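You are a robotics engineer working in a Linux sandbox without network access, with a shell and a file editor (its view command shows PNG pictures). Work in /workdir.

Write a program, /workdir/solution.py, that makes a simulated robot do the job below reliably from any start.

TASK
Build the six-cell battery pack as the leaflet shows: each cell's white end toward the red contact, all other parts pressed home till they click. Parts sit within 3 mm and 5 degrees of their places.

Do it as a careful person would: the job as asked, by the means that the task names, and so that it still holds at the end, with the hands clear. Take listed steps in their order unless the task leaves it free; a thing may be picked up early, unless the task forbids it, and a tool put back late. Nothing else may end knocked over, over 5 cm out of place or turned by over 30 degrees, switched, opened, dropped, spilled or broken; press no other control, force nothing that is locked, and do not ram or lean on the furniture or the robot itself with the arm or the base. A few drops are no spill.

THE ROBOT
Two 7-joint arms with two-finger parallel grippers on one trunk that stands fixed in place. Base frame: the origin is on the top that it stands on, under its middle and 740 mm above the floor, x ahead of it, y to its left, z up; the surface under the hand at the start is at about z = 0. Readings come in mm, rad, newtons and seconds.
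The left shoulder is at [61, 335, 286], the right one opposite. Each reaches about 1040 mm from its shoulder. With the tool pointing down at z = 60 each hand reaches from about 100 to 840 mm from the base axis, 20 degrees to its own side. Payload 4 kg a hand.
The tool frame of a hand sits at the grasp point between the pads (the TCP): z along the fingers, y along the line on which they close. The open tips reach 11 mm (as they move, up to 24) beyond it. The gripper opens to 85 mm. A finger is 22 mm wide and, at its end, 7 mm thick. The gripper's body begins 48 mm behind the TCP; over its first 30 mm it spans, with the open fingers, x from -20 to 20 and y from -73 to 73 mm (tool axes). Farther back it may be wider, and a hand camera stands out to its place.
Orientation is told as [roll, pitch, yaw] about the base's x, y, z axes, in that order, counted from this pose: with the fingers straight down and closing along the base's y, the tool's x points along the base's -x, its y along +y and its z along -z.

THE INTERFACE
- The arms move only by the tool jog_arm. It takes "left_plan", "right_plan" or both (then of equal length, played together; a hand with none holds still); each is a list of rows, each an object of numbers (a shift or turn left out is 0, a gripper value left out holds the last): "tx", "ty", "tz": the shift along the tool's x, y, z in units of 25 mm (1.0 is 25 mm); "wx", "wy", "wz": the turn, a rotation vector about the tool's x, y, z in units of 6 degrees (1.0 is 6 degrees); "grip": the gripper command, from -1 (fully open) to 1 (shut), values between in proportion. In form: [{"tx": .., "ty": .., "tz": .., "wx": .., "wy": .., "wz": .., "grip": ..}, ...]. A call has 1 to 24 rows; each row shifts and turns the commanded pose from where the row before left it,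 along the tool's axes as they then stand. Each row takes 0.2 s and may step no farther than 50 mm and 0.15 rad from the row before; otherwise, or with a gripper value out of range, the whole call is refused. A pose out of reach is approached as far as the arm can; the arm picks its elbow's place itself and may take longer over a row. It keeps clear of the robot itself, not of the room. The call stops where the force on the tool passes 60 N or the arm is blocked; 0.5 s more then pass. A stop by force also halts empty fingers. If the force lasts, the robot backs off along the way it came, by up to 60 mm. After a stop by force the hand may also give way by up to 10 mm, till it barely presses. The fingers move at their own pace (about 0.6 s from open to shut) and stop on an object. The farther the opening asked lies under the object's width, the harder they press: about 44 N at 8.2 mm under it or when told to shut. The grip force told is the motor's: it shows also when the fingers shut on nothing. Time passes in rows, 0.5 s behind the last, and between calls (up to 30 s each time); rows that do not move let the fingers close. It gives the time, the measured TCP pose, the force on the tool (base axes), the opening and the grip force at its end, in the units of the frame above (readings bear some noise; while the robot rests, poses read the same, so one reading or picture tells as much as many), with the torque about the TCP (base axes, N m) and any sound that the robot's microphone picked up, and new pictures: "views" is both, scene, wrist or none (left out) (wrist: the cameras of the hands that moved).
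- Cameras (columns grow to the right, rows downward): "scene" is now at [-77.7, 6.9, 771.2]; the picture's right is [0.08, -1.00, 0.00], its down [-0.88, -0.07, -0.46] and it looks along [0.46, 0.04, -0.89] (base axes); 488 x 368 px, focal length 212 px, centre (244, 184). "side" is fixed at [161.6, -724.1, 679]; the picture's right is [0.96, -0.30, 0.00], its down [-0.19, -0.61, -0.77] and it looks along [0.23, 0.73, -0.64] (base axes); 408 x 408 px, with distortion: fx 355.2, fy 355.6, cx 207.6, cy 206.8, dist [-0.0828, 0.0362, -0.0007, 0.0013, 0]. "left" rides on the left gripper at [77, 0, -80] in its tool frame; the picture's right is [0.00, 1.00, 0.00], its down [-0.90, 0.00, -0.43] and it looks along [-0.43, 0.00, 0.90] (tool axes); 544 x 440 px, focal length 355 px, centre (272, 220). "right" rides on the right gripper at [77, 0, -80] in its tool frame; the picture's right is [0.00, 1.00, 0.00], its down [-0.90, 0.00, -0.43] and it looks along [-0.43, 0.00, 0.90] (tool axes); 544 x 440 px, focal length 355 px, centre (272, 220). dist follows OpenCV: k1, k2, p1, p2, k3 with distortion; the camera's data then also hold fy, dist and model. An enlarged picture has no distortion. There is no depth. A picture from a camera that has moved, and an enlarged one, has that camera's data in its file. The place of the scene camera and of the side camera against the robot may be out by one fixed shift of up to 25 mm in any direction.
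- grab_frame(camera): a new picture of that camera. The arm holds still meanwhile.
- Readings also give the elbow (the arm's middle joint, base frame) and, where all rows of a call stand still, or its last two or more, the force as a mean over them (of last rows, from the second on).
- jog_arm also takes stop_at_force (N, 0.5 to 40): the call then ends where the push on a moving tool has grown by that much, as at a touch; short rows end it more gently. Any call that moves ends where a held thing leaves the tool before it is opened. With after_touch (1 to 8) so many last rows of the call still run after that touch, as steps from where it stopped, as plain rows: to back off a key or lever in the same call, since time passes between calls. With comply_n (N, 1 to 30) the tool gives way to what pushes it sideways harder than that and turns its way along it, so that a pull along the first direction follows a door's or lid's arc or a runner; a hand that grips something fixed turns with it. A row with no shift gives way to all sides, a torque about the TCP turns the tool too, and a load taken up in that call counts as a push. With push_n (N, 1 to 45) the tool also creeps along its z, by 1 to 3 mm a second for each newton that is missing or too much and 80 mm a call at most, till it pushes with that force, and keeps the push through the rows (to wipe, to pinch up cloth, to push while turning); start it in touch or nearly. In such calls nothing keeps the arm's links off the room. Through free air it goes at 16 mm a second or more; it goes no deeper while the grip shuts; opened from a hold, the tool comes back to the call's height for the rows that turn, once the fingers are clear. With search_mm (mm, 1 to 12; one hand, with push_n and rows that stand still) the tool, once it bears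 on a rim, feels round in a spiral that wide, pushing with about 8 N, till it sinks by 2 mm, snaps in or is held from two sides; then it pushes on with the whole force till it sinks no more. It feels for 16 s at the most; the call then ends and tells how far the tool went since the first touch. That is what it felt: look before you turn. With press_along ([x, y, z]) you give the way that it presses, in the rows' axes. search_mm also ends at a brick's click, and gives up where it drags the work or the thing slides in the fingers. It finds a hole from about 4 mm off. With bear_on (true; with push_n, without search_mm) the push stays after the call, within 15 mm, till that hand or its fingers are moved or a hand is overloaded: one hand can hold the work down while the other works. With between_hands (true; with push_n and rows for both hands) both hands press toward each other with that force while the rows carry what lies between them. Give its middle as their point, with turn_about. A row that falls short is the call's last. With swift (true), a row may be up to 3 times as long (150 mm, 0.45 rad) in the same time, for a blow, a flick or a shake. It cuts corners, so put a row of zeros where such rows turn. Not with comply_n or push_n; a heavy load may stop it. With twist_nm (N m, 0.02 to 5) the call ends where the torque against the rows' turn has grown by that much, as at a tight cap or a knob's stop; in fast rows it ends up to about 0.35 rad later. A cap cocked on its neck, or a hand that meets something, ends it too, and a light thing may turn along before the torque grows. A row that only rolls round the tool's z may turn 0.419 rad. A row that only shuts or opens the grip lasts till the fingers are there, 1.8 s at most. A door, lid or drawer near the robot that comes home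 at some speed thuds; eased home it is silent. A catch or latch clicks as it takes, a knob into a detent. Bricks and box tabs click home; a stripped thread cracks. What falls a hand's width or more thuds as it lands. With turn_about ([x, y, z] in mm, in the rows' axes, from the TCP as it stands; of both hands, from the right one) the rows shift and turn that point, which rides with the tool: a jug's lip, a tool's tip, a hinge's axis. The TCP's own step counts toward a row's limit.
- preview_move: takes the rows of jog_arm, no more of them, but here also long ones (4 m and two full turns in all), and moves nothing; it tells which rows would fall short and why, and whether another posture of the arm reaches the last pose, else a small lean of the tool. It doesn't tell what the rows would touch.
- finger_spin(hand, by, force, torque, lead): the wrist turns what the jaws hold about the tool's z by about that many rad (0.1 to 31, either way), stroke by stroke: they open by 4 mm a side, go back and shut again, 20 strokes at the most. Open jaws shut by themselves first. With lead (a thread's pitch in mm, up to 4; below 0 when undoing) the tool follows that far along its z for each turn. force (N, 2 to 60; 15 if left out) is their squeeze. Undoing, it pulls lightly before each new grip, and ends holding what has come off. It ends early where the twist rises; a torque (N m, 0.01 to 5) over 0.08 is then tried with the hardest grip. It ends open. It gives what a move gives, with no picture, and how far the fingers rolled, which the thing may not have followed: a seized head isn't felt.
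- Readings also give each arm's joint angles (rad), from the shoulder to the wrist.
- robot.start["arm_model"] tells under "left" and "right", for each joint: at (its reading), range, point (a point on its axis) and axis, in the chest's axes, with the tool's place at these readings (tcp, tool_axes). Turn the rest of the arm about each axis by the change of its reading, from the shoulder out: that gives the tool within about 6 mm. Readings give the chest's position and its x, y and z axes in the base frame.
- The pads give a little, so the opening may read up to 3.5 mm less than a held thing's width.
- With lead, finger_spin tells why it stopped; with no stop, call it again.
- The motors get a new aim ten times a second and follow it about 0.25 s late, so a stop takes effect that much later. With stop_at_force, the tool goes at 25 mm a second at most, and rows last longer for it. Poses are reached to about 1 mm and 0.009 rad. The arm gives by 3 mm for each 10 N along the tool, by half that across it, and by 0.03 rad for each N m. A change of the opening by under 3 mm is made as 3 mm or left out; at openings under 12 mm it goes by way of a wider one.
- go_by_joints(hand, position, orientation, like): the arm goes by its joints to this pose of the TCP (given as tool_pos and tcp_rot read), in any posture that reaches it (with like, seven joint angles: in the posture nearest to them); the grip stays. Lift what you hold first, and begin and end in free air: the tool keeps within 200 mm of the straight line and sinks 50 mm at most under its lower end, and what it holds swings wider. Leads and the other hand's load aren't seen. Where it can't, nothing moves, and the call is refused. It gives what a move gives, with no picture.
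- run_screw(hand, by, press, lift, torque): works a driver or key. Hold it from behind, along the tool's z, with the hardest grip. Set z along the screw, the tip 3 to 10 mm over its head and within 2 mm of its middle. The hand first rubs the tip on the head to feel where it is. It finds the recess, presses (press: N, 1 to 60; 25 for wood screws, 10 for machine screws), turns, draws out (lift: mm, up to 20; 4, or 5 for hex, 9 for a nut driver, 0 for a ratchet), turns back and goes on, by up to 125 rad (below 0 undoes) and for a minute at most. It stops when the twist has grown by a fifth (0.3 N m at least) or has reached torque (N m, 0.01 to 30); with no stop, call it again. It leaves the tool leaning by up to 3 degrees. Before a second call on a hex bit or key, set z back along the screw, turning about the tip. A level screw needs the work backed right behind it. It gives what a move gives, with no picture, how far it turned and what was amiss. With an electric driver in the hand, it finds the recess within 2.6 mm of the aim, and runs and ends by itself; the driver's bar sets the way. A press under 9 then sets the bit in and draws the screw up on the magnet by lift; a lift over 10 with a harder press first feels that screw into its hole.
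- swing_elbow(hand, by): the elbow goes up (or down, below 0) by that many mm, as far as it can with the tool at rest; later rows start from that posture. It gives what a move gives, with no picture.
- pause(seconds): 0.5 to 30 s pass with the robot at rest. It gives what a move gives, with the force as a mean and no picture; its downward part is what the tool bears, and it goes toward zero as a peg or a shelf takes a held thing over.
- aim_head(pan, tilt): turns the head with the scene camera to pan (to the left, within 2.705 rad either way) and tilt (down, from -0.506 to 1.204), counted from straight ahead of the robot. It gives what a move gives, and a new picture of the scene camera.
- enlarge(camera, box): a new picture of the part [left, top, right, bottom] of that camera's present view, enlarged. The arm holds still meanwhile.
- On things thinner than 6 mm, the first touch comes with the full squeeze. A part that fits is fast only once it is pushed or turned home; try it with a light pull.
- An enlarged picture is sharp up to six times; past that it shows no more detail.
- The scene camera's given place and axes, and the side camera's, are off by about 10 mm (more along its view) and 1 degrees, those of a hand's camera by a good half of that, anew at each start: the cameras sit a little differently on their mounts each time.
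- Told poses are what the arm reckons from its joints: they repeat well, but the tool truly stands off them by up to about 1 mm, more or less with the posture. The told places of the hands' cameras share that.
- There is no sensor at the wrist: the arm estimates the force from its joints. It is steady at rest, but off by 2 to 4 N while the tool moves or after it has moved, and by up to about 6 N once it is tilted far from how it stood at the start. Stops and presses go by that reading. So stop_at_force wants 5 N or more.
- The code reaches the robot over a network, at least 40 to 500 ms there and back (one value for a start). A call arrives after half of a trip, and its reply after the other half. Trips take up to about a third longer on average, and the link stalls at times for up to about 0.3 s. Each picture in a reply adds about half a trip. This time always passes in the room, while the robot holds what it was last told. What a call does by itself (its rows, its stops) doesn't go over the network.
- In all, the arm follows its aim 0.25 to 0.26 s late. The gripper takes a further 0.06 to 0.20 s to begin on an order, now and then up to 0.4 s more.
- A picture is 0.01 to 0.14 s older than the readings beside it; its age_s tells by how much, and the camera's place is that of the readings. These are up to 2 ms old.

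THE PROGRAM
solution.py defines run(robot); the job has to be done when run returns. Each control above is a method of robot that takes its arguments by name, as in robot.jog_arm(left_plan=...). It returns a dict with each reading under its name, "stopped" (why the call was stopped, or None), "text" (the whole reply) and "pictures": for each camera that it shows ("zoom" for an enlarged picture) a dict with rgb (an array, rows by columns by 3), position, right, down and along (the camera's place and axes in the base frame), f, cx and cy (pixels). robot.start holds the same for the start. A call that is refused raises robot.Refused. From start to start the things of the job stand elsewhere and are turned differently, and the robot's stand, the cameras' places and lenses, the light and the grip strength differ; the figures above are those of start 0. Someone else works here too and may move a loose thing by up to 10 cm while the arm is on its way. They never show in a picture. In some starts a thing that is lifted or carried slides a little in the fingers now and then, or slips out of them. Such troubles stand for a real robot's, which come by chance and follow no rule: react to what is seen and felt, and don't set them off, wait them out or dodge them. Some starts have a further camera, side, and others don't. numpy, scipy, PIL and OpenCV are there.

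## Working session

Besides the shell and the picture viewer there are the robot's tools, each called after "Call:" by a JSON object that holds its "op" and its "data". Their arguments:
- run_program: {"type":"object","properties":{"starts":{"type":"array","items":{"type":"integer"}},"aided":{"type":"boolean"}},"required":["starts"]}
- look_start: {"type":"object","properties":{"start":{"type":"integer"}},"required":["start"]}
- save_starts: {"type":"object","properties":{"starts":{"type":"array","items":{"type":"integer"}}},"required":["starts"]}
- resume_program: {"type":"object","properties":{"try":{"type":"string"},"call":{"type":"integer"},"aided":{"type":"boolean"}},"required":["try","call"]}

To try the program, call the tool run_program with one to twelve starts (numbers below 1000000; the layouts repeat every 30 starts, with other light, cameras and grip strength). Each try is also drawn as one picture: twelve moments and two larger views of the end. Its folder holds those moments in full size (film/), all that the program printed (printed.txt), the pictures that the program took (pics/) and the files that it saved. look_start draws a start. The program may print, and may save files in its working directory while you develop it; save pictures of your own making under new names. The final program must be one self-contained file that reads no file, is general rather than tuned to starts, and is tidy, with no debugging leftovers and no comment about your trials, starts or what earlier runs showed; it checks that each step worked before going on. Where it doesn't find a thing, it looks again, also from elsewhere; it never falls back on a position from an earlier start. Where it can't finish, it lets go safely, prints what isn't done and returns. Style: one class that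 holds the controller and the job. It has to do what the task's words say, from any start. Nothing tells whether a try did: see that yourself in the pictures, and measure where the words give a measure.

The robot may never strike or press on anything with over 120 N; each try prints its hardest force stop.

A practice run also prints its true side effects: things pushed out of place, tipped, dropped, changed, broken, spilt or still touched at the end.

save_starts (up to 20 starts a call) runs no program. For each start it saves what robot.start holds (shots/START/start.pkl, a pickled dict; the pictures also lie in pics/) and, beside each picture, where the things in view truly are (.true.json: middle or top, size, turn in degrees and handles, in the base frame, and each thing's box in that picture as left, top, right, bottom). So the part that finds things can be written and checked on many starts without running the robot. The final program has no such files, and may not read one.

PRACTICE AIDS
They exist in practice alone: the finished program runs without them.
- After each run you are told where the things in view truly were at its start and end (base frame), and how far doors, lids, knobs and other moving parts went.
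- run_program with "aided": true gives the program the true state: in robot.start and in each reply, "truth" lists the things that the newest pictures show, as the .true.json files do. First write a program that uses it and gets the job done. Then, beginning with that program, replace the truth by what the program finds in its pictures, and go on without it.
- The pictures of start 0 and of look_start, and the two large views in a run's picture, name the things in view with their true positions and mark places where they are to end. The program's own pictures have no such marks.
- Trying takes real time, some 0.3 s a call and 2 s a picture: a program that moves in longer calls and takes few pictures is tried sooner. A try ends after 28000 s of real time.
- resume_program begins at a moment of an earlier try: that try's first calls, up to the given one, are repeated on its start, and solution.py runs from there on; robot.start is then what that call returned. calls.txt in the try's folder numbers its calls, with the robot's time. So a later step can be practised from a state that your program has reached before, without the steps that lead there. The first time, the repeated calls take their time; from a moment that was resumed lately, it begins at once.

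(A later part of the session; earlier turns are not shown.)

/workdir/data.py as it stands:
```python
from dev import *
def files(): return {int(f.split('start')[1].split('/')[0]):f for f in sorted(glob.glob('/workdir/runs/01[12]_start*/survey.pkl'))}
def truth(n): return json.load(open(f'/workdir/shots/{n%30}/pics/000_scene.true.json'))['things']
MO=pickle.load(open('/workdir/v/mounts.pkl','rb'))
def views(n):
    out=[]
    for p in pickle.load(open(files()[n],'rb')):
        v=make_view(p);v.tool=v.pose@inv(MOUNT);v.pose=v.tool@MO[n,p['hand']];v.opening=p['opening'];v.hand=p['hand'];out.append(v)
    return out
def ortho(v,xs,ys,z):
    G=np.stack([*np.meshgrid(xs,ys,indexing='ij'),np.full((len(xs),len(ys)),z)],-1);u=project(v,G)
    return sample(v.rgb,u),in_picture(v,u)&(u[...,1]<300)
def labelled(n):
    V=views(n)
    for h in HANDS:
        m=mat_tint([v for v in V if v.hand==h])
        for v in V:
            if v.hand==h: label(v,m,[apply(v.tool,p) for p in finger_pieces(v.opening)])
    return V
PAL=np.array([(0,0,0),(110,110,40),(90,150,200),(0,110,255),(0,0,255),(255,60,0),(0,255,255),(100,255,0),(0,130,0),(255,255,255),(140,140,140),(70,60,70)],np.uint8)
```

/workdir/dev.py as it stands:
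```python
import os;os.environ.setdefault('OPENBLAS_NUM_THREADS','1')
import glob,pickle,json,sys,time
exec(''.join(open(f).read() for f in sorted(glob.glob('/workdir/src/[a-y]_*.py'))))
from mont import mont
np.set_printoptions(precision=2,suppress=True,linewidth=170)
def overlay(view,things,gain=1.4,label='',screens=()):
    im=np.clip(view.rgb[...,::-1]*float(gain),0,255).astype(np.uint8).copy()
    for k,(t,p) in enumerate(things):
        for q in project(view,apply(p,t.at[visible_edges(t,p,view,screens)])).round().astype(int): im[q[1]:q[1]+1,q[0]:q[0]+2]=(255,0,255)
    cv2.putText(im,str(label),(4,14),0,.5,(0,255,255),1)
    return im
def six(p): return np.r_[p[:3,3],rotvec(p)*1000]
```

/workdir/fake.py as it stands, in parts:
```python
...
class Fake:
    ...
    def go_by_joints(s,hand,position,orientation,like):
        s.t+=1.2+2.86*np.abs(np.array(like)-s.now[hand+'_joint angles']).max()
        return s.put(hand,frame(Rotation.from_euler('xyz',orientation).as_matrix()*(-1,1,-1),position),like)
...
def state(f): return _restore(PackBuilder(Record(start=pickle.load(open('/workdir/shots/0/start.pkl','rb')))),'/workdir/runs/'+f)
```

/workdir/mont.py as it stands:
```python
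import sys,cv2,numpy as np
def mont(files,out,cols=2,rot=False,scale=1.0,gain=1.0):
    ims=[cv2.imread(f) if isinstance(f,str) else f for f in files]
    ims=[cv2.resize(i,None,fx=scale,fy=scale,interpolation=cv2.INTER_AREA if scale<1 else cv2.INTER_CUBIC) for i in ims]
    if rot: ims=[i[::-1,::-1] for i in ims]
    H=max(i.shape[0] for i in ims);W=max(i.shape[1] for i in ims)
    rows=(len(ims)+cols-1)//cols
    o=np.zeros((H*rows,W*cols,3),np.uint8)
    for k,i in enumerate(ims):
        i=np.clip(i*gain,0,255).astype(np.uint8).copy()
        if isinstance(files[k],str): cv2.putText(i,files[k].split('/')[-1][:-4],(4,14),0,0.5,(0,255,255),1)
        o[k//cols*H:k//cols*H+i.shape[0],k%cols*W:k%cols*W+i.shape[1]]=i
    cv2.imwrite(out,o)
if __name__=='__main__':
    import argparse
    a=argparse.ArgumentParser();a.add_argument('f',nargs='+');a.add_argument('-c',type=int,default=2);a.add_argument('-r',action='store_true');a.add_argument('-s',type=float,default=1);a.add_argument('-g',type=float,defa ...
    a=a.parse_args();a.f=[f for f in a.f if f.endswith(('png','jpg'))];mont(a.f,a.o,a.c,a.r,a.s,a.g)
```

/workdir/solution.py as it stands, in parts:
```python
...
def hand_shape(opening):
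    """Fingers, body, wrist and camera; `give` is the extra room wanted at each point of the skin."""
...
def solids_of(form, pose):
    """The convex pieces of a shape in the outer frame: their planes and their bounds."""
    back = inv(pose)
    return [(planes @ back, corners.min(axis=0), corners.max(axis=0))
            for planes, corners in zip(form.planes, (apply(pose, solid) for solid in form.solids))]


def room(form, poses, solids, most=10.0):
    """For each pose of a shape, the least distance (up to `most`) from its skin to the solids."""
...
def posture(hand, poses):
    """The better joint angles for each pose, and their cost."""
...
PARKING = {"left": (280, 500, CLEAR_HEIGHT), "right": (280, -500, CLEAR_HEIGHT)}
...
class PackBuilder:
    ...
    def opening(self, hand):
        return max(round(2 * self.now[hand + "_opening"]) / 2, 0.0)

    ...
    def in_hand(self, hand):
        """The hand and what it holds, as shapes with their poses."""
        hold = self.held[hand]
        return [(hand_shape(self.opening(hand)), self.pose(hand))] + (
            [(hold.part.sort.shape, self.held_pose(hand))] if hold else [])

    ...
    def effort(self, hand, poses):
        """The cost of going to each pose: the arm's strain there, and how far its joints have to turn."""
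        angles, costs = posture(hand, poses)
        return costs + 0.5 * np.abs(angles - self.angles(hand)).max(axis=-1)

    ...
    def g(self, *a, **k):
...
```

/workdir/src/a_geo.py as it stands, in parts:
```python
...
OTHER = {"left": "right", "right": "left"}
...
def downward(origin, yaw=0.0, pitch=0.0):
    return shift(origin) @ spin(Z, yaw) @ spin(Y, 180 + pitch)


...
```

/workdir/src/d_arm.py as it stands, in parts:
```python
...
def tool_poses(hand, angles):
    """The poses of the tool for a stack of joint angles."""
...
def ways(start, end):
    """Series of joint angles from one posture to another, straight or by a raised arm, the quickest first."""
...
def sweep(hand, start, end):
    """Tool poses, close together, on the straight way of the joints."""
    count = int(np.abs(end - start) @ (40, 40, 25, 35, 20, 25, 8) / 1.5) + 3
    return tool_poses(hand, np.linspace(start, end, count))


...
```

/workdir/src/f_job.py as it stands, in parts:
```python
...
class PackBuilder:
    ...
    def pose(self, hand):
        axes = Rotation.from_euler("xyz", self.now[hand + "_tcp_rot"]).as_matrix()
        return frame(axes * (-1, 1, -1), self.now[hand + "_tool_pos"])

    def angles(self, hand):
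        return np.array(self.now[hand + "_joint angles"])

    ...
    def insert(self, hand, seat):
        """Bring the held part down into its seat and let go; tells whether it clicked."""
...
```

```bash
cd /workdir; sed -n '/PART 3/,$p' runs/018_start1/log.txt | cut -c1-170 | head -42
```

```text
 394.0  316 PART 3 white bridge
 407.5  325   locate True [ 516.5 -164.3    3.7   75.8   64.8  -75.8] moved [  1.7 179. ] (86 74 88 93 91 79) like 0.68 o033_03bri_locate
 407.5  325   examine True 
 407.5  332  PICK right w 52.4 cost 0.0 tilt 0 tip [1.9 0.  0. ] appr [1. 0. 0.]
 419.0  337   refit r [-0.3 -0.7 -1.9] [0.1 0.  0.1] (90 90 59) o034_03bri_refit
 424.8  340   took r 52.4
 426.6  343   hold r w 52.5 moved [ 0.  -0.1  0.8] [ 0.1 -0.2  0.2] (91 88 90) o035_03bri_hold
 426.6  345  HANDOVER from right w 5.4 cost 1.2 tip [0.  0.  1.7] at [ 320. -160.   80.]
 450.4  365   hold r w 52.5 moved [-0.4  0.1  0.7] [-0.1  0.1  0. ] (85 55 84) o036_03bri_hold
 450.4  366   refit l [ 2.3 -3.2  1.8] [-0.3 -1.   0.3] (35 95 85) o037_03bri_refit
 456.6  370   took l 5.3
 463.0  377   hold l w 5.5 moved [-0.9 -0.2  0.6] [ 0.8 -0.2  0.3] (71 71 71) o038_03bri_hold
 463.0  377  INSERT left
 467.2  382      cmd l  [429.0, -12.4, 91.1] F [-0.4, -1.4, 0.7] w 0.0 stopped (left hand): the held thing left the tool; the commanded pose is now the measured one
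 469.5  382 MISHAP 39 Mishap('it slipped out of the fingers') 
 496.0  398   seek [418.6 -36.   16.5  40.1  80.9 -35.6] o040_03bri_seek
 521.9  414   locate True [420.8 -34.8  17.5  38.4  83.9 -38.4] moved [2.7 4.2] (89 79 86 92 89 79) like 0.60 o041_03bri_locate
 521.9  414   examine True 
 521.9  423  PICK left w 19.0 cost 4.1 tilt 0 tip [ 1.9 -6.6  0. ] appr [1. 0. 0.]
 545.6  435   refit l [ 0.4  0.3 -0.7] [-0.  0.  0.] (91 91 63) o042_03bri_refit
 545.6  437      cmd l  [416.4, -39.3, 44.2] F [0.1, -0.1, 3.5] w 25.1 stopped in row 11 (left hand): the force on the tool changed by as much as was asked; the commanded
 549.9  437    creep l False [ 0.3 -0.5 -5.   0.2 -0.1 -0.1]
 551.6  438 MISHAP 43 Mishap('the fingers did not get hold of it') 
 563.0  446   locate True [421.2 -34.9  17.6  38.4  83.9 -38.4] moved [0.4 0.1] (89 78 88 91 90 79) like 0.59 o044_03bri_locate
 563.0  446   examine True 
 563.0  455  PICK right w 19.0 cost 6.7 tilt 0 tip [1.1 3.3 0. ] appr [1. 0. 0.]
 586.0  466   refit r [-2.4 -0.6 -1.8] [ 0.1 -0.1  0. ] (91 91 61) o045_03bri_refit
 586.0  468      cmd r  [422.4, -33.3, 42.8] F [0.2, 1.0, 2.8] w 25.7 stopped in row 12 (right hand): the force on the tool changed by as much as was asked; the commanded
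 590.6  468    creep r False [ 0.9  0.7 -3.8  0.1 -0.2 -0.1]
 592.2  469 MISHAP 46 Mishap('the fingers did not get hold of it') 
 601.4  476   locate True [418.5 -35.1  15.4  38.4  83.9 -38.4] moved [3.4 0.1] (88 77 86 91 88 77) like 0.68 o047_03bri_locate
 601.4  476   examine True 
 601.4  483  PICK left w 19.0 cost 7.2 tilt 0 tip [-0.5 -3.3  0. ] appr [1. 0. 0.]
 623.0  494   refit l [2.6 0.6 1.4] [ 0. -0. -0.] (60 91 64) o048_03bri_refit
 628.7  497 MISHAP 49 Mishap('the fingers did not get hold of it') 
 642.8  504   locate True [420.8 -35.   17.9  38.4  83.9 -38.4] moved [3.4 0. ] (93 80 91 94 93 80) like 0.63 o050_03bri_locate
 642.8  504   examine True 
 642.8  513  PICK left w 19.0 cost 4.4 tilt 0 tip [ 1.9 -6.6  0. ] appr [1. 0. 0.]
 660.6  522   refit l [ 0.2  0.2 -0.9] [-0.  0. -0.] (91 91 62) o051_03bri_refit
 666.2  525 MISHAP 52 Mishap('the fingers did not get hold of it') 
 680.5  534   locate True [418.4 -35.1  15.5  38.4  83.9 -38.4] moved [3.4 0.1] (88 78 85 92 88 77) like 0.68 o053_03bri_locate
 680.5  534   examine True 
```

```bash
cd /workdir && grep -n -B3 -A1 MISHAP runs/018_start4/log.txt | cut -c1-170 | head -14; sed -n '/PART 4/,$p' runs/018_start4/log.txt | cut -c1-170 | head -36
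```

```text
49- 292.4  243      REFUSED go_by_joints it found no way there; nothing moved [ 317. -149.   97.] [ 0.9  0.7  0.   2.2  0.5 -0.6 -0.2]
50- 293.9  244      REFUSED go_by_joints it found no way there; nothing moved [ 317. -149.   97.] [ 0.9  0.7  0.   2.2  0.5 -0.6 -0.2]
51- 293.9  244      REFUSED go_by_joints it found no way there; nothing moved [ 416. -144.  487.] [ 1.   0.   0.1  1.9  0.2 -0.1  0.5]
52: 293.9  244 MISHAP 24 Mishap('there is no free way for the arm') 
53- 293.9  246  HANDOVER from left w 5.4 cost 2.2 tip [0.  0.  1.7] at [320. 160. 130.]
--
105- 467.3  398  INSERT right
106- 468.6  399   hold r w 5.5 moved [-0.1 -0.   0. ] [ 0.1 -0.1 -0. ] (78 49 75) o046_02bri_hold
107- 468.6  400   FAILED sight_seat its place can't be made out (18 19 19) o047_02bri_sight_seatX
108: 468.6  400 MISHAP 48 Mishap("its place can't be made out") 
109- 468.6  400  INSERT right
 664.2  569 PART 4 cell
 678.9  578   locate True [340.2 228.9  18.3  -0.    0.  -91.8] moved [1.9 0.7] (71 71 72 73 52 54) like 0.56 o076_04cel_locate
 678.9  578   examine True 
 678.9  588  PICK right w 18.2 cost 0.9 tilt 0 tip [ 0.   0.  -1.6] appr [ 0.  0. -1.]
 695.5  596   refit r [-0.1  0.  -0.5] [ 0.1 -0.  -0.1] (86 86 80) o077_04cel_refit
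 699.9  599   took r 18.0
 701.3  600   hold r w 18.0 moved [-0.8 -0.1  1. ] [0.1 0.9 0.1] (68 41 53) o078_04cel_hold
 701.3  600  INSERT right
 705.4  604   hold r w 18.0 moved [ 0.7  0.  -1.1] [ 0.1  1.  -0.1] (81 51 66) o079_04cel_hold
 705.4  605   sight r [ 0.8 -0.7 -0.5] [ 0.1  0.1 -0. ] (85 86 86) o080_04cel_sight
 712.5  610   inserted, click False
 712.5  610   sight r [ 0.9 -0.9 -0.3] [0.1 0.1 0. ] (86 86 69) o081_04cel_sight
 712.5  610   offset [3.6 2.5] [-1.9 -0.1  3.   0.8  2.4  0.1] (86 86 69 92 86) o082_04cel_offset
 718.0  615      cmd r {'push_n': 18} [439.5, -103.6, 55.3] F [-5.1, -1.0, 20.0] w 0.0
 719.8  617      cmd r {'push_n': 30} [439.6, -103.5, 55.3] F [-5.9, -2.6, 29.9] w 0.0
 724.0  618   pressed, click False
 724.0  619   sight r [ 1.1 -0.6 -0.4] [0.1 0.1 0. ] (76 76 76) o083_04cel_sight
 724.0  619   offset [3.9 0.6] [-0.9 -0.   3.8  0.5 -0.3  0. ] (76 76 76 92 91) o084_04cel_offset
 745.9  632   locate True [ 437.4 -106.8   22.7   -0.     0.   -89.7] moved [3.6 0.6] (66 68 34 83 70 69) like 0.65 o085_04cel_locate
 745.9  632   examine True 
 745.9  644  PICK left w 18.2 cost 2.6 tilt 15 tip [ 0.   0.  -0.8] appr [ 0.  0. -1.]
 767.1  655   refit l [-0.  -0.   1.8] [-0.1  0.  -0.1] (82 80 87) o086_04cel_refit
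 771.4  657   took l 16.8
 772.8  658   hold l w 17.0 moved [-0.8  0.1  1.4] [-0.1  2.  -0.4] (79 56 79) o087_04cel_hold
 772.8  658  INSERT left
 774.8  661   hold l w 17.0 moved [ 0. -0. -0.] [ 0.  0. -0.] (80 65 65) o088_04cel_hold
 774.8  661   sight l [-0.3  0.3 -0.6] [0.  0.1 0. ] (75 75 57) o089_04cel_sight
 782.0  666   inserted, click False
 782.0  667   sight l [-0.5  0.8 -0.3] [0.  0.1 0. ] (75 75 60) o090_04cel_sight
 782.0  667   offset [4.  2.5] [ 1.8  0.5  3.5 -0.3 -2.5  0.1] (75 75 60 84 83) o091_04cel_offset
 787.7  672      cmd l {'push_n': 18} [439.9, -108.3, 54.7] F [-2.4, 2.3, 18.3] w 0.0
 789.5  674      cmd l {'push_n': 30} [439.9, -108.5, 54.6] F [-5.4, 5.8, 30.0] w 0.0
 793.6  676   pressed, click False
 793.6  677   sight l [-0.3  0.5 -0.4] [ 0.   0.1 -0. ] (73 73 54) o092_04cel_sight
 793.6  677   offset [4.5 1.1] [ 0.9  0.5  4.4 -0.7  0.9 -0. ] (73 73 54 89 87) o093_04cel_offset
 813.8  689   locate True [ 439.5 -105.2   22.7    0.    -0.   -89.8] moved [4.3 1.1] (93 93 87 95 95 93) like 0.65 o094_04cel_locate
```

```bash
cd /workdir && python mont.py runs/018_start1/o051_03bri_refit.jpg runs/018_start1/o045_03bri_refit.jpg runs/018_start4/o082_04cel_offset.jpg runs/018_start4/o047_02bri_sight_seatX.jpg -c 2 -s 0.9; sed -n '/PART 3/,$p' runs/018_start1/log.txt | cut -c1-170 | sed -n 43,58p; python -c "
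from data import *
print([(t['name'],t['size']) for t in truth(4)][5:])"
```

```text
 680.5  543  PICK left w 19.0 cost 9.5 tilt 0 tip [-0.5  6.6  0. ] appr [1. 0. 0.]
 707.0  555   refit l [ 1.8 -0.5  1.3] [-0.1  0.1  0.1] (93 93 64) o054_03bri_refit
 716.7  561 MISHAP 55 Mishap('the fingers did not get hold of it') 
 732.9  570   locate True [421.1 -34.7  18.   39.3  83.6 -39.3] moved [3.7 1.1] (87 76 90 91 90 79) like 0.66 o056_03bri_locate
 732.9  570   examine True 
 732.9  580  PICK left w 19.0 cost 7.4 tilt 0 tip [1.9 3.3 0. ] appr [1. 0. 0.]
 757.4  591   refit l [-0.5 -0.5 -0.9] [ 0. -0. -0.] (93 93 48) o057_03bri_refit
 757.4  593      cmd l  [423.9, -33.4, 40.0] F [0.9, -0.2, 1.8] w 25.7 stopped in row 11 (left hand): the force on the tool changed by as much as was asked; the commanded
 761.9  593    creep l False [ 0.4  0.6 -0.5  0.  -0.   0.2]
 763.3  594   took l 19.2
 765.0  596   hold l w 19.0 moved [-0.9  0.4  0.9] [-0.1  0.3  0.8] (85 84 50) o058_03bri_hold
 765.0  599  HANDOVER from left w 52.4 cost 4.6 tip [-0.   0.   2.5] at [320.   0. 130.]
 765.0  601      REFUSED go_by_joints it found no way there; nothing moved [325.  17. 147.] [ 0.3  0.4  0.   2.4  1.6 -0.7 -2. ]
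 765.0  602      REFUSED go_by_joints it found no way there; nothing moved [413.  14. 195.] [ 0.4  0.3  0.   2.3  1.4 -0.5 -2. ]
 783.2  614   hold l w 19.0 moved [-0.9  0.1  1.1] [-0.1 -0.8 -0.2] (86 90 88) o059_03bri_hold
 783.2  616   refit r [-0.6  2.3  0. ] [-0.6  0.2  0. ] (89 89 57) o060_03bri_refit
[('lithium cell', [65.0, 18.0, 18.0]), ('blue contact bridge', [5.0, 52.0, 19.0]), ('red contact bridge', [5.0, 52.0, 19.0]), ('white contact bridge', [5.0, 52.0, 19.0]), ('white contact bridge', [5.0, 52.0, 19.0]), ('protection board', [220.0, 8.0, 25.0]), ('yellow fuse', [6.0, 19.0, 19.0]), ('white thermal switch', [6.0, 19.0, 19.0]), ('battery lid', [280.0, 60.0, 13.0]), ('locking pin', [13.0, 13.0, 20.0]), ('locking pin', [13.0, 13.0, 20.0])]
```

View /workdir/v/a.png

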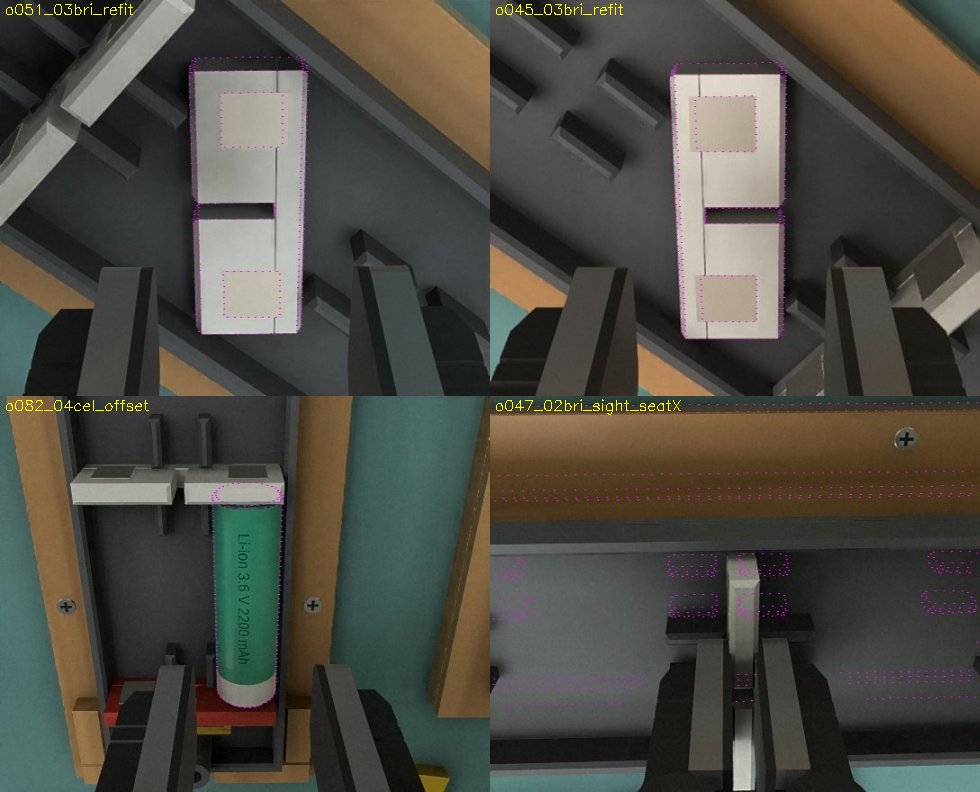

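```bash
cd /workdir && sed -n 100,113p runs/018_start4/log.txt | cut -c1-200; awk '$2>455 && $2<476' runs/018_start4/calls.txt | tr '\n' ';'; echo; grep -h REFUSED runs/018_start*/log.txt | cut -c68-140 | sort | uniq -c | sort -rn | head -30; grep -h " go " runs/018_start*/log.txt | head
```

```text
 448.2  382   examine True 
 448.2  387  PICK right w 5.4 cost 2.1 tilt 0 tip [0.  0.  1.7] appr [ 0. -0. -1.]
 461.5  393   refit r [-0.6 -0.3 -0.5] [ 0.  -0.1  0.2] (81 81 74) o044_02bri_refit
 465.9  395   took r 5.6
 467.3  398   hold r w 5.5 moved [-0.3  0.4 -0.9] [1.2 0.4 0.1] (84 66 71) o045_02bri_hold
 467.3  398  INSERT right
 468.6  399   hold r w 5.5 moved [-0.1 -0.   0. ] [ 0.1 -0.1 -0. ] (78 49 75) o046_02bri_hold
 468.6  400   FAILED sight_seat its place can't be made out (18 19 19) o047_02bri_sight_seatX
 468.6  400 MISHAP 48 Mishap("its place can't be made out") 
 468.6  400  INSERT right
 470.1  402   hold r w 5.5 moved [ 0.  0. -0.] [-0.1  0.  -0. ] (78 49 68) o049_02bri_hold
 470.1  403   sight r [-0.4 -0.9 -1.4] [ 0. -0.  0.] (21 21 19) o050_02bri_sight
 474.6  409      cmd r {'push_n': 18} [420.2, -70.4, 48.2] F [-4.9, -0.8, 17.0] w 5.6
 476.4  411      cmd r {'push_n': 30} [420.5, -69.9, 48.2] F [-6.5, -3.3, 29.3] w 5.2
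195 455.1 s jog_arm;196 458.3 s go_by_joints;197 461.5 s go_by_joints;198 461.6 s enlarge;199 464.7 s jog_arm;200 465.9 s jog_arm;201 467.3 s jog_arm;202 467.4 s enlarge;203 468.6 s go_by_joints;204 468.7 s enlarge;205 468.9 s enlarge;206 470.1 s go_by_joints;207 470.2 s enlarge;208 470.5 s enlarge;209 472.8 s jog_arm;210 474.6 s jog_arm;
      3 g moved [ 317. -149.   97.] [ 0.9  0.7  0.   2.2  0.5 -0.6 -0.2]
      1 g moved [413.  14. 195.] [ 0.4  0.3  0.   2.3  1.4 -0.5 -2. ]
      1 g moved [325.  17. 147.] [ 0.3  0.4  0.   2.4  1.6 -0.7 -2. ]
      1 g moved [ 416. -144.  487.] [ 1.   0.   0.1  1.9  0.2 -0.1  0.5]
  52.2   26    go l 1 [260.  90. 320.] tilt 0 q [ 0.6  0.  -0.3  1.8  0.   1.3 -1.1] dq 0.3
```

```bash
cd /workdir && sed -n '46,99p;113,135p' runs/018_start4/log.txt | grep -v "examine\|INSERT" | cut -c1-165
```

```text
 287.7  236   hold l w 52.5 moved [-1.   0.3  1.3] [-0.4 -1.4 -0.2] (87 51 48) o023_02bri_hold
 287.7  238  HANDOVER from left w 5.4 cost 1.2 tip [0.  0.  1.7] at [ 320. -160.   80.]
 291.0  241      REFUSED go_by_joints it found no way there; nothing moved [ 317. -149.   97.] [ 0.9  0.7  0.   2.2  0.5 -0.6 -0.2]
 292.4  243      REFUSED go_by_joints it found no way there; nothing moved [ 317. -149.   97.] [ 0.9  0.7  0.   2.2  0.5 -0.6 -0.2]
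 293.9  244      REFUSED go_by_joints it found no way there; nothing moved [ 317. -149.   97.] [ 0.9  0.7  0.   2.2  0.5 -0.6 -0.2]
 293.9  244      REFUSED go_by_joints it found no way there; nothing moved [ 416. -144.  487.] [ 1.   0.   0.1  1.9  0.2 -0.1  0.5]
 293.9  244 MISHAP 24 Mishap('there is no free way for the arm') 
 293.9  246  HANDOVER from left w 5.4 cost 2.2 tip [0.  0.  1.7] at [320. 160. 130.]
 309.2  259   hold l w 52.5 moved [-0.  -0.   0.1] [ 0.3  0.4 -0. ] (88 51 85) o025_02bri_hold
 309.2  260   refit r [1.4 0.7 2.8] [-1.1 -0.3 -0. ] (11 93 83) o026_02bri_refit
 313.8  263   took r 5.6
 319.8  269   hold r w 5.0 moved [ 0.5 -0.1 -0.2] [-0.2  0.3  0. ] (90 78 74) o027_02bri_hold
 327.4  277   hold r w 5.0 moved [-0.  -0.1  0. ] [-0.3 -0.2 -0.3] (94 84 76) o028_02bri_hold
 327.4  278   sight r [-0.   0.6 -0.7] [-0.   0.1  0.1] (90 90 86) o029_02bri_sight
 331.8  283      cmd r {'push_n': 18} [421.1, -69.9, 48.5] F [-3.7, -5.3, 17.0] w 5.2 heard: snap
 337.4  285   inserted, click True
 337.4  286   sight r [ 0.2  0.5 -0.8] [0.  0.2 0.1] (87 88 87) o030_02bri_sight
 337.4  286   offset [2. 1.] [ 0.2 -0.9  1.8 -1.  -0.  -0.1] (87 88 87 89 75) o031_02bri_offset
 339.8  289      cmd r  [421.7, -70.1, 56.8] F [-1.6, 0.8, 1.4] w 0.0 stopped in row 11 (right hand): the force on the tool changed by as much as was asked; the comm
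 342.8  289    creep r False [ 0.3  0.1 -4.8  0.2 -0.1  0.2]
 342.8  291      cmd r {'push_n': 18} [421.9, -70.0, 56.5] F [-5.5, -2.2, 17.9] w 0.0
 344.6  292      cmd r {'push_n': 30} [421.9, -70.0, 56.4] F [-8.7, -4.5, 30.5] w 0.0
 346.4  294      cmd r {'push_n': 45} [422.0, -70.0, 56.3] F [-12.2, -7.1, 45.1] w 0.0
 350.8  296   pressed, click False
 350.8  296   sight r [ 0.1  0.5 -0.8] [0.  0.2 0.1] (81 81 82) o032_02bri_sight
 350.8  297   offset [2.3 1.3] [ 0.2 -1.   2.  -1.3  0.2 -0.1] (81 81 82 88 80) o033_02bri_offset
 367.0  306   locate True [421.8 -69.5  23.1  -0.   -0.   90. ] moved [1.5 1.3] (83 75 87 81 83 75) like 0.36 o034_02bri_locate
 367.0  310  PICK right w 5.4 cost 2.2 tilt 0 tip [0.  0.  1.7] appr [ 0. -0. -1.]
 379.9  316   refit r [-0.2 -0.3 -0.4] [-0.1 -0.1  0.1] (88 88 78) o035_02bri_refit
 384.3  319   took r 5.6
 385.7  321   hold r w 5.5 moved [-0.4 -0.2 -0.3] [-0.8  0.4 -1.3] (76 65 63) o036_02bri_hold
 386.9  322   hold r w 5.0 moved [ 0.8 -0.2 -1. ] [0.  0.8 0.1] (83 84 79) o037_02bri_hold
 386.9  323   sight r [0.1 0.2 0.1] [0. 0. 0.] (23 23 13) o038_02bri_sight
 389.6  328      cmd r  [419.8, -70.0, 54.6] F [-2.0, 1.5, 0.7] w 5.2 stopped in row 5 (right hand): the force on the tool changed by as much as was asked; the comma
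 391.2  328    creep r False [-1.  -0.2 -7.8 -0.2  0.2  0.2]
 391.2  351      cmd r {'push_n': 12, 'search_mm': 3} [420.6, -71.9, 48.1] F [4.8, 11.2, 7.1] w 6.0 the right tool went since the first touch: [-0.5, -1.9, -0.8]
 408.8  353      cmd r {'push_n': 18} [420.6, -71.9, 48.1] F [2.4, 10.1, 17.4] w 5.6
 410.6  355      cmd r {'push_n': 30} [420.6, -71.9, 48.1] F [-0.7, 7.6, 30.1] w 5.6
 412.4  357      cmd r {'push_n': 45} [420.6, -72.0, 45.7] F [-6.5, 6.3, 44.9] w 5.6
 418.6  361   inserted, click False
 418.6  362   sight r [0.2 0.8 0.6] [-0.1 -0.1 -0.1] (66 67 66) o039_02bri_sight
 418.6  362   offset [2.6 1.6] [-0.3 -1.1  2.3 -1.2 -0.2 -1. ] (66 67 66 88 83) o040_02bri_offset
 421.5  365      cmd r  [421.3, -71.0, 59.3] F [0.1, 1.4, 1.5] w 0.0 stopped in row 10 (right hand): the force on the tool changed by as much as was asked; the comma
 424.3  365    creep r False [-0.2  0.4 -6.8  0.2  0.1  0.1]
 424.3  367      cmd r {'push_n': 18} [421.7, -70.8, 59.0] F [-3.7, -1.5, 18.0] w 0.0
 426.1  369      cmd r {'push_n': 30} [422.2, -70.5, 58.9] F [-6.8, -3.6, 30.4] w 0.0
 427.9  371      cmd r {'push_n': 45} [422.3, -70.3, 58.8] F [-9.4, -5.5, 44.9] w 0.0
 432.1  372   pressed, click False
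 432.1  373   sight r [1.  1.1 1.4] [ 0.1  0.1 -0.5] (63 66 67) o041_02bri_sight
 432.1  373   offset [3.3 1.6] [-0.  -1.4  3.  -1.2 -0.7 -0.8] (63 66 67 81 81) o042_02bri_offset
 448.2  382   locate True [422.8 -69.   25.9   0.    0.   88.8] moved [1.5 1.5] (84 77 92 79 84 77) like 0.34 o043_02bri_locate
 476.4  411      cmd r {'push_n': 30} [420.5, -69.9, 48.2] F [-6.5, -3.3, 29.3] w 5.2
 478.2  413      cmd r {'push_n': 45} [421.3, -69.6, 45.6] F [-8.1, -5.3, 45.5] w 5.2
 484.2  416   inserted, click False
 484.2  417   sight r [ 0.2  0.1 -0.6] [ 0.  -0.1  0. ] (92 92 92) o051_02bri_sight
 484.2  417   offset [1.4 0.9] [ 0.1 -0.7  1.3 -0.6  0.6 -0.1] (92 92 92 84 80) o052_02bri_offset
 486.7  420      cmd r  [420.9, -70.3, 56.7] F [0.2, -0.6, 0.3] w 0.0 stopped in row 11 (right hand): the force on the tool changed by as much as was asked; the comm
 489.7  420    creep r False [-0.3  0.2 -5.2 -0.1 -0.2 -0.1]
 489.7  421      cmd r {'push_n': 18} [421.3, -70.0, 56.4] F [-4.6, -2.9, 18.3] w 0.0
 491.5  423      cmd r {'push_n': 30} [421.5, -70.1, 56.3] F [-7.4, -5.1, 29.3] w 0.0
 493.3  425      cmd r {'push_n': 45} [421.5, -70.0, 56.2] F [-10.9, -7.7, 44.0] w 0.0
 497.4  427   pressed, click False
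 497.4  428   sight r [ 0.3  0.3 -0.9] [0.  0.1 0.1] (77 77 77) o053_02bri_sight
 497.4  428   offset [1.8 1.1] [ 0.1 -0.8  1.6 -1.1  0.3 -0.2] (77 77 77 92 83) o054_02bri_offset
 497.4  428 PART 3 white bridge
 510.5  435   locate True [ 400.2 -434.1    3.4   51.5   78.9  -51.5] moved [  1.  179.7] (92 79 90 93 91 79) like 0.62 o055_03bri_locate
 510.5  440  PICK right w 52.4 cost 1.5 tilt 0 tip [ 1.9  0.  -3.6] appr [1. 0. 0.]
 522.2  446   refit r [ 0.4 -0.7 -1.1] [ 0.1  0.  -0. ] (83 83 57) o056_03bri_refit
 527.1  449   took r 52.4
 528.5  451   hold r w 52.5 moved [-0.6  0.4  0.4] [-0.1 -0.4 -0.2] (90 88 89) o057_03bri_hold
 528.5  454  HANDOVER from right w 5.4 cost 1.2 tip [0.  0.  1.7] at [ 320. -160.   80.]
 554.7  476   hold r w 52.5 moved [ 0.2 -0.1 -0.3] [-0.3  0.1 -0.2] (95 31 27) o058_03bri_hold
 554.7  477   refit l [-0.7 -1.1  1. ] [ 0.  -0.3  0.2] (94 94 94) o059_03bri_refit
```

```bash
cd /workdir && awk '$2>286 && $2<298' runs/018_start4/calls.txt | tr '\n' ';'; cat > /tmp/t.py <<'E'
import sys;sys.path.insert(0,'/workdir')
from fake import *
b=state('018_start4/mishap024.pkl');s=b.angles('left');print(s,b.pose('left')[:3,3],b.angles('right'))
for e in ([0.9,0.7,0.,2.2,0.5,-0.6,-0.2],[1.,0.,0.1,1.9,0.2,-0.1,0.5]):
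    P=sweep('left',s,np.array(e));print(P[::len(P)//6,:3,3].round().tolist())
import glob
b=state(glob.glob('runs/018_start1/mishap*')[0][5:]) if 0 else None
E
python /tmp/t.py; sed -n '/PART 3/,$p' runs/018_start1/log.txt | cut -c1-170 | sed -n 59,64p
```

```text
117 286.3 s jog_arm;118 287.7 s jog_arm;119 287.7 s enlarge;120 291.0 s go_by_joints;121 292.4 s go_by_joints;122 293.9 s go_by_joints;[0.98 0.32 0.05 1.76 0.11 0.85 1.61] [365.4 -35.2 231.7] [-0.51 -0.07  0.14  1.88  0.01  1.33 -0.4 ]
[[366.0, -35.0, 232.0], [390.0, -56.0, 198.0], [405.0, -77.0, 168.0], [408.0, -98.0, 142.0], [400.0, -119.0, 120.0], [381.0, -137.0, 103.0], [353.0, -153.0, 93.0]]
[[366.0, -35.0, 232.0], [388.0, -63.0, 262.0], [407.0, -89.0, 301.0], [421.0, -111.0, 346.0], [430.0, -128.0, 398.0], [433.0, -140.0, 454.0], [430.0, -144.0, 514.0]]
 790.2  620   took r 52.4
 793.2  626 MISHAP 61 Mishap('there is no free way for the arm') 
 793.2  626  INSERT right
 793.2  629 MISHAP 62 Mishap('there is no free way for the arm') 
 793.2  629  PUTDOWN right
 793.2  633 MISHAP 63 Mishap('there is no free way for the arm') 
```

```bash
cd /workdir && cat > exp.py <<'E'
np.set_printoptions(precision=2, suppress=True, linewidth=200)
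def run(robot):
    h='left';q0=np.array(robot.start[h+'_joint angles']);now=robot.start
    def go(q,like=True,say=True):
        nonlocal now
        q=np.array(q,float);g=tool_poses(h,q[None])[0];t=now['t']
        try: now=robot.go_by_joints(hand=h,position=g[:3,3].tolist(),orientation=Rotation.from_matrix(g[:3,:3]*(-1,1,-1)).as_euler('xyz').tolist(),**({'like':q.tolist()} if like else {}))
        except robot.Refused as e: print('NO ',q,like);return False
        if say: print('yes',q,like,np.array(now[h+'_joint angles']),round(now['t']-t,1))
        return True
    for q,like in [([.9,.7,0,2.2,.5,-.6,-.2],1),([.9,.7,0,2.2,.5,-.6,1.6],1),([.9,.7,0,2.2,.5,-.6,.7],1),([.9,.7,0,2.2,.5,.6,-.2],1),([.9,.5,0,2.0,.5,.3,-.2],1),([1,0,.1,1.9,.2,-.1,.5],1),([1,0,.1,1.9,.2,-.1,1.6],1),([1,0,.1,1.9,.2,-.4,1.6],1),([1,0,.1,1.9,.2,.3,.5],1),([.9,.7,0,2.2,.5,-.6,-.2],0)]:
        if go(q,like): go(q0,say=False)
E
cat src/a_geo.py src/d_arm.py exp.py > solution.py; cat > /tmp/t.py <<'E'
import sys;sys.path.insert(0,'/workdir')
from fake import *
b=state('018_start1/mishap061.pkl');h='left';s=b.angles(h);print(s,b.pose(h)[:3,3],b.angles('right'),b.pose('right')[:3,3],b.opening(h))
poses = np.array([downward(PARKING[h], yaw) for yaw in range(0, 360, 20)]);g=poses[np.argmin(b.effort(h, poses))];en=posture(h,g)[0];print(en)
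solids=b.solids()+[so for sh in b.in_hand(OTHER[h]) for so in solids_of(*sh)]
for way in ways(s,en)[:300:40]:
    print(len(way),[(room(hand_shape(b.opening(h)),P,solids,20)[:8].round().tolist(),round(np.linalg.norm(P[:,:3,3]-np.linspace(P[0,:3,3],P[-1,:3,3],len(P)),axis=1).max())) for P in (sweep(h,*l) for l in zip(way,way[1:]))][:2])
E
python /tmp/t.py
```

```text
[ 0.23  0.34  0.    2.37  1.78 -0.78 -2.2 ] [324.6  48.2 178.5] [ 0.32  0.45 -0.06  2.38 -1.58  0.69 -0.48] [319.1 -15.1 144.8] 25.0
[-0.66 -0.06 -0.    1.88 -0.    1.33 -0.39]
2 [([20.0, 20.0, 20.0, 20.0, 20.0, 20.0, 20.0, 20.0], 323)]
3 [([20.0, 20.0, 20.0, 20.0, 20.0, 20.0, 20.0, 20.0], 74), ([20.0, 20.0, 20.0, 20.0, 16.0, 9.0, 1.0, -7.0], 195)]
3 [([20.0, 20.0, 20.0, 20.0, 20.0, 20.0, 20.0, 20.0], 191), ([-22.0, -21.0, -20.0, -19.0, -18.0, -16.0, -14.0, -12.0], 46)]
4 [([20.0, 20.0, 20.0, 20.0, 20.0, 20.0, 20.0, 20.0], 11), ([20.0, 20.0, 20.0, 20.0, 20.0, 20.0, 20.0, 20.0], 93)]
4 [([20.0, 20.0, 20.0, 20.0, 20.0, 20.0, 20.0, 20.0], 60), ([-2.0, -6.0, -10.0, -15.0, -19.0, -23.0, -27.0, -31.0], 67)]
4 [([20.0, 20.0, 20.0, 20.0, 20.0, 20.0, 20.0, 20.0], 87), ([-69.0, -71.0, -73.0, -74.0, -76.0, -77.0, -78.0, -79.0], 34)]
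```

Call:
{"op": "resume_program", "data": {"try": "018_start4", "call": 122}}

```text
start 4: the program ran to its end; ended at 376 s after 18 calls; force stops 0; side effects: wb left is still touched; picture: runs/019_start4/film.png
truly, at the start (base frame, mm): lithium cell middle [247.0, 323.0, 17.0], turned -92.0 degrees; lithium cell middle [295.0, 321.0, 17.0], turned 88.0 degrees; lithium cell middle [342.0, 319.0, 17.0], turned -92.0 degrees; lithium cell middle [243.0, 231.0, 17.0], turned 88.0 degrees; lithium cell middle [291.0, 229.0, 17.0], turned 88.0 degrees; lithium cell middle [339.0, 227.0, 17.0], turned -92.0 degrees; blue contact bridge middle [288.0, -333.0, 3.0], turned -81.0 degrees; red contact bridge middle [214.0, -54.0, 3.0], turned 148.0 degrees; white contact bridge middle [362.0, -88.0, 3.0], turned -165.0 degrees; white contact bridge middle [399.0, -434.0, 3.0], turned -66.0 degrees; protection board middle [524.0, -40.0, 21.0], turned -90.0 degrees; yellow fuse middle [508.0, -204.0, 3.0], turned -80.0 degrees; white thermal switch middle [476.0, 25.0, 3.0], turned 87.0 degrees; battery lid middle [284.0, 25.0, 7.0], turned -82.0 degrees; locking pin middle [530.0, -378.0, 7.0], turned -32.0 degrees; locking pin middle [294.0, -282.0, 7.0], turned -169.0 degrees
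truly, at the end (base frame, mm): lithium cell middle [247.0, 323.0, 17.0], turned -92.0 degrees; lithium cell middle [295.0, 321.0, 17.0], turned 88.0 degrees; lithium cell middle [342.0, 319.0, 17.0], turned -92.0 degrees; lithium cell middle [243.0, 231.0, 17.0], turned 88.0 degrees; lithium cell middle [291.0, 232.0, 17.0], turned 88.0 degrees; lithium cell middle [339.0, 227.0, 17.0], turned -92.0 degrees; blue contact bridge middle [421.0, 73.0, 23.0], turned -90.0 degrees; red contact bridge middle [420.0, -143.0, 23.0], turned -90.0 degrees; white contact bridge middle [373.0, -36.0, 214.0], turned 151.0 degrees; white contact bridge middle [399.0, -434.0, 3.0], turned -66.0 degrees; protection board middle [524.0, -40.0, 21.0], turned -90.0 degrees; yellow fuse middle [508.0, -204.0, 3.0], turned -80.0 degrees; white thermal switch middle [476.0, 25.0, 3.0], turned 87.0 degrees; battery lid middle [292.0, 0.0, 7.0], turned -83.0 degrees; locking pin middle [530.0, -378.0, 7.0], turned -32.0 degrees; locking pin middle [294.0, -282.0, 7.0], turned -169.0 degrees
NO  [ 0.9  0.7  0.   2.2  0.5 -0.6 -0.2] 1
yes [ 0.9  0.7  0.   2.2  0.5 -0.6  1.6] 1 [ 0.89  0.7  -0.02  2.2   0.49 -0.59  1.61] 5.0
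yes [ 0.9  0.7  0.   2.2  0.5 -0.6  0.7] 1 [ 0.89  0.7  -0.02  2.2   0.49 -0.59  0.72] 5.3
yes [ 0.9  0.7  0.   2.2  0.5  0.6 -0.2] 1 [ 0.89  0.69 -0.01  2.2   0.49  0.61 -0.19] 6.5
yes [ 0.9  0.5  0.   2.   0.5  0.3 -0.2] 1 [ 0.9   0.5   0.    2.    0.49  0.3  -0.19] 6.0
NO  [ 1.   0.   0.1  1.9  0.2 -0.1  0.5] 1
yes [ 1.   0.   0.1  1.9  0.2 -0.1  1.6] 1 [ 0.94  0.    0.04  1.9   0.21 -0.1   1.59] 4.3
yes [ 1.   0.   0.1  1.9  0.2 -0.4  1.6] 1 [ 1.02 -0.    0.12  1.9   0.2  -0.4   1.6 ] 4.6
yes [1.  0.  0.1 1.9 0.2 0.3 0.5] 1 [0.95 0.   0.05 1.89 0.2  0.3  0.5 ] 4.1
yes [ 0.9  0.7  0.   2.2  0.5 -0.6 -0.2] 0 [ 0.55  0.77 -0.47  2.19  0.08 -0.51  0.38] 5.5
```

```bash
cd /workdir && python - <<'E'
s=open('exp.py').read();i=s.index('    for q,like in')
s=s[:i]+'''    for e in ([.9,.7,0,2.2,.5,-.6,-.2],[1,0,.1,1.9,.2,-.1,.5]):
        for q in np.linspace(q0,e,7)[1:]: go(q)
        go(q0) or (go((q0+e)/2),go(q0))
    for q7 in (.3,.1,-.5,-1): 
        if go([.9,.7,0,2.2,.5,-.6,q7]): go(q0,say=False)
'''
open('exp.py','w').write(s)
E
cat src/a_geo.py src/d_arm.py exp.py > solution.py
```

```text
(no output)
```

Call:
{"op": "resume_program", "data": {"try": "018_start4", "call": 122}}

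```text
start 4: the program ran to its end; ended at 350 s after 24 calls; force stops 0; side effects: wb left is still touched; picture: runs/020_start4/film.png
truly, at the start (base frame, mm): lithium cell middle [247.0, 323.0, 17.0], turned -92.0 degrees; lithium cell middle [295.0, 321.0, 17.0], turned 88.0 degrees; lithium cell middle [342.0, 319.0, 17.0], turned -92.0 degrees; lithium cell middle [243.0, 231.0, 17.0], turned 88.0 degrees; lithium cell middle [291.0, 229.0, 17.0], turned 88.0 degrees; lithium cell middle [339.0, 227.0, 17.0], turned -92.0 degrees; blue contact bridge middle [288.0, -333.0, 3.0], turned -81.0 degrees; red contact bridge middle [214.0, -54.0, 3.0], turned 148.0 degrees; white contact bridge middle [362.0, -88.0, 3.0], turned -165.0 degrees; white contact bridge middle [399.0, -434.0, 3.0], turned -66.0 degrees; protection board middle [524.0, -40.0, 21.0], turned -90.0 degrees; yellow fuse middle [508.0, -204.0, 3.0], turned -80.0 degrees; white thermal switch middle [476.0, 25.0, 3.0], turned 87.0 degrees; battery lid middle [284.0, 25.0, 7.0], turned -82.0 degrees; locking pin middle [530.0, -378.0, 7.0], turned -32.0 degrees; locking pin middle [294.0, -282.0, 7.0], turned -169.0 degrees
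truly, at the end (base frame, mm): lithium cell middle [247.0, 323.0, 17.0], turned -92.0 degrees; lithium cell middle [295.0, 321.0, 17.0], turned 88.0 degrees; lithium cell middle [342.0, 319.0, 17.0], turned -92.0 degrees; lithium cell middle [243.0, 231.0, 17.0], turned 88.0 degrees; lithium cell middle [291.0, 229.0, 17.0], turned 88.0 degrees; lithium cell middle [339.0, 227.0, 17.0], turned -92.0 degrees; blue contact bridge middle [421.0, 73.0, 23.0], turned -90.0 degrees; red contact bridge middle [420.0, -143.0, 23.0], turned -90.0 degrees; white contact bridge middle [373.0, -35.0, 213.0], turned 151.0 degrees; white contact bridge middle [399.0, -434.0, 3.0], turned -66.0 degrees; protection board middle [524.0, -40.0, 21.0], turned -90.0 degrees; yellow fuse middle [508.0, -204.0, 3.0], turned -80.0 degrees; white thermal switch middle [476.0, 25.0, 3.0], turned 87.0 degrees; battery lid middle [284.0, 25.0, 7.0], turned -82.0 degrees; locking pin middle [530.0, -378.0, 7.0], turned -32.0 degrees; locking pin middle [294.0, -282.0, 7.0], turned -169.0 degrees
yes [0.96 0.38 0.04 1.83 0.18 0.6  1.31] True [0.98 0.39 0.06 1.83 0.16 0.6  1.31] 1.5
yes [0.95 0.45 0.03 1.91 0.24 0.36 1.  ] True [0.96 0.45 0.05 1.91 0.23 0.36 1.01] 1.7
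yes [0.94 0.51 0.03 1.98 0.31 0.12 0.7 ] True [0.94 0.51 0.02 1.98 0.38 0.12 0.62] 1.8
yes [ 0.93  0.57  0.02  2.05  0.37 -0.12  0.4 ] True [ 0.92  0.57  0.    2.06  0.27 -0.12  0.51] 1.6
yes [ 0.91  0.64  0.01  2.13  0.44 -0.36  0.1 ] True [ 0.9   0.64 -0.01  2.13  0.42 -0.35  0.12] 1.6
yes [ 0.9  0.7  0.   2.2  0.5 -0.6 -0.2] True [ 0.89  0.7  -0.02  2.2   0.49 -0.59 -0.18] 1.6
NO  [0.98 0.32 0.05 1.76 0.11 0.84 1.61] True
yes [0.94 0.51 0.03 1.98 0.31 0.12 0.7 ] True [0.93 0.51 0.01 1.98 0.41 0.12 0.59] 4.0
yes [0.98 0.32 0.05 1.76 0.11 0.84 1.61] True [0.99 0.32 0.07 1.76 0.1  0.85 1.62] 3.5
yes [0.98 0.27 0.06 1.78 0.13 0.69 1.42] True [0.98 0.27 0.05 1.79 0.13 0.68 1.42] 1.3
yes [0.98 0.21 0.07 1.81 0.14 0.53 1.24] True [0.99 0.21 0.08 1.81 0.12 0.53 1.26] 1.4
yes [0.99 0.16 0.08 1.83 0.16 0.37 1.05] True [1.02 0.16 0.12 1.83 0.13 0.36 1.08] 1.3
yes [0.99 0.11 0.08 1.85 0.17 0.21 0.87] True [1.06 0.1  0.16 1.85 0.14 0.21 0.9 ] 1.3
yes [1.   0.05 0.09 1.88 0.19 0.06 0.68] True [1.03 0.05 0.13 1.87 0.04 0.07 0.84] 1.2
yes [ 1.   0.   0.1  1.9  0.2 -0.1  0.5] True [ 0.99  0.    0.08  1.9   0.04 -0.1   0.66] 1.4
NO  [0.98 0.32 0.05 1.76 0.11 0.84 1.61] True
yes [0.99 0.16 0.08 1.83 0.16 0.37 1.05] True [0.95 0.16 0.03 1.83 0.19 0.37 1.02] 2.5
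yes [0.98 0.32 0.05 1.76 0.11 0.84 1.61] True [1.   0.32 0.08 1.76 0.1  0.84 1.61] 2.6
yes [ 0.9  0.7  0.   2.2  0.5 -0.6  0.3] True [ 0.88  0.7  -0.03  2.2   0.48 -0.58  0.32] 6.1
yes [ 0.9  0.7  0.   2.2  0.5 -0.6  0.1] True [ 0.88  0.7  -0.03  2.2   0.48 -0.58  0.13] 6.6
NO  [ 0.9  0.7  0.   2.2  0.5 -0.6 -0.5] True
NO  [ 0.9  0.7  0.   2.2  0.5 -0.6 -1. ] True
```

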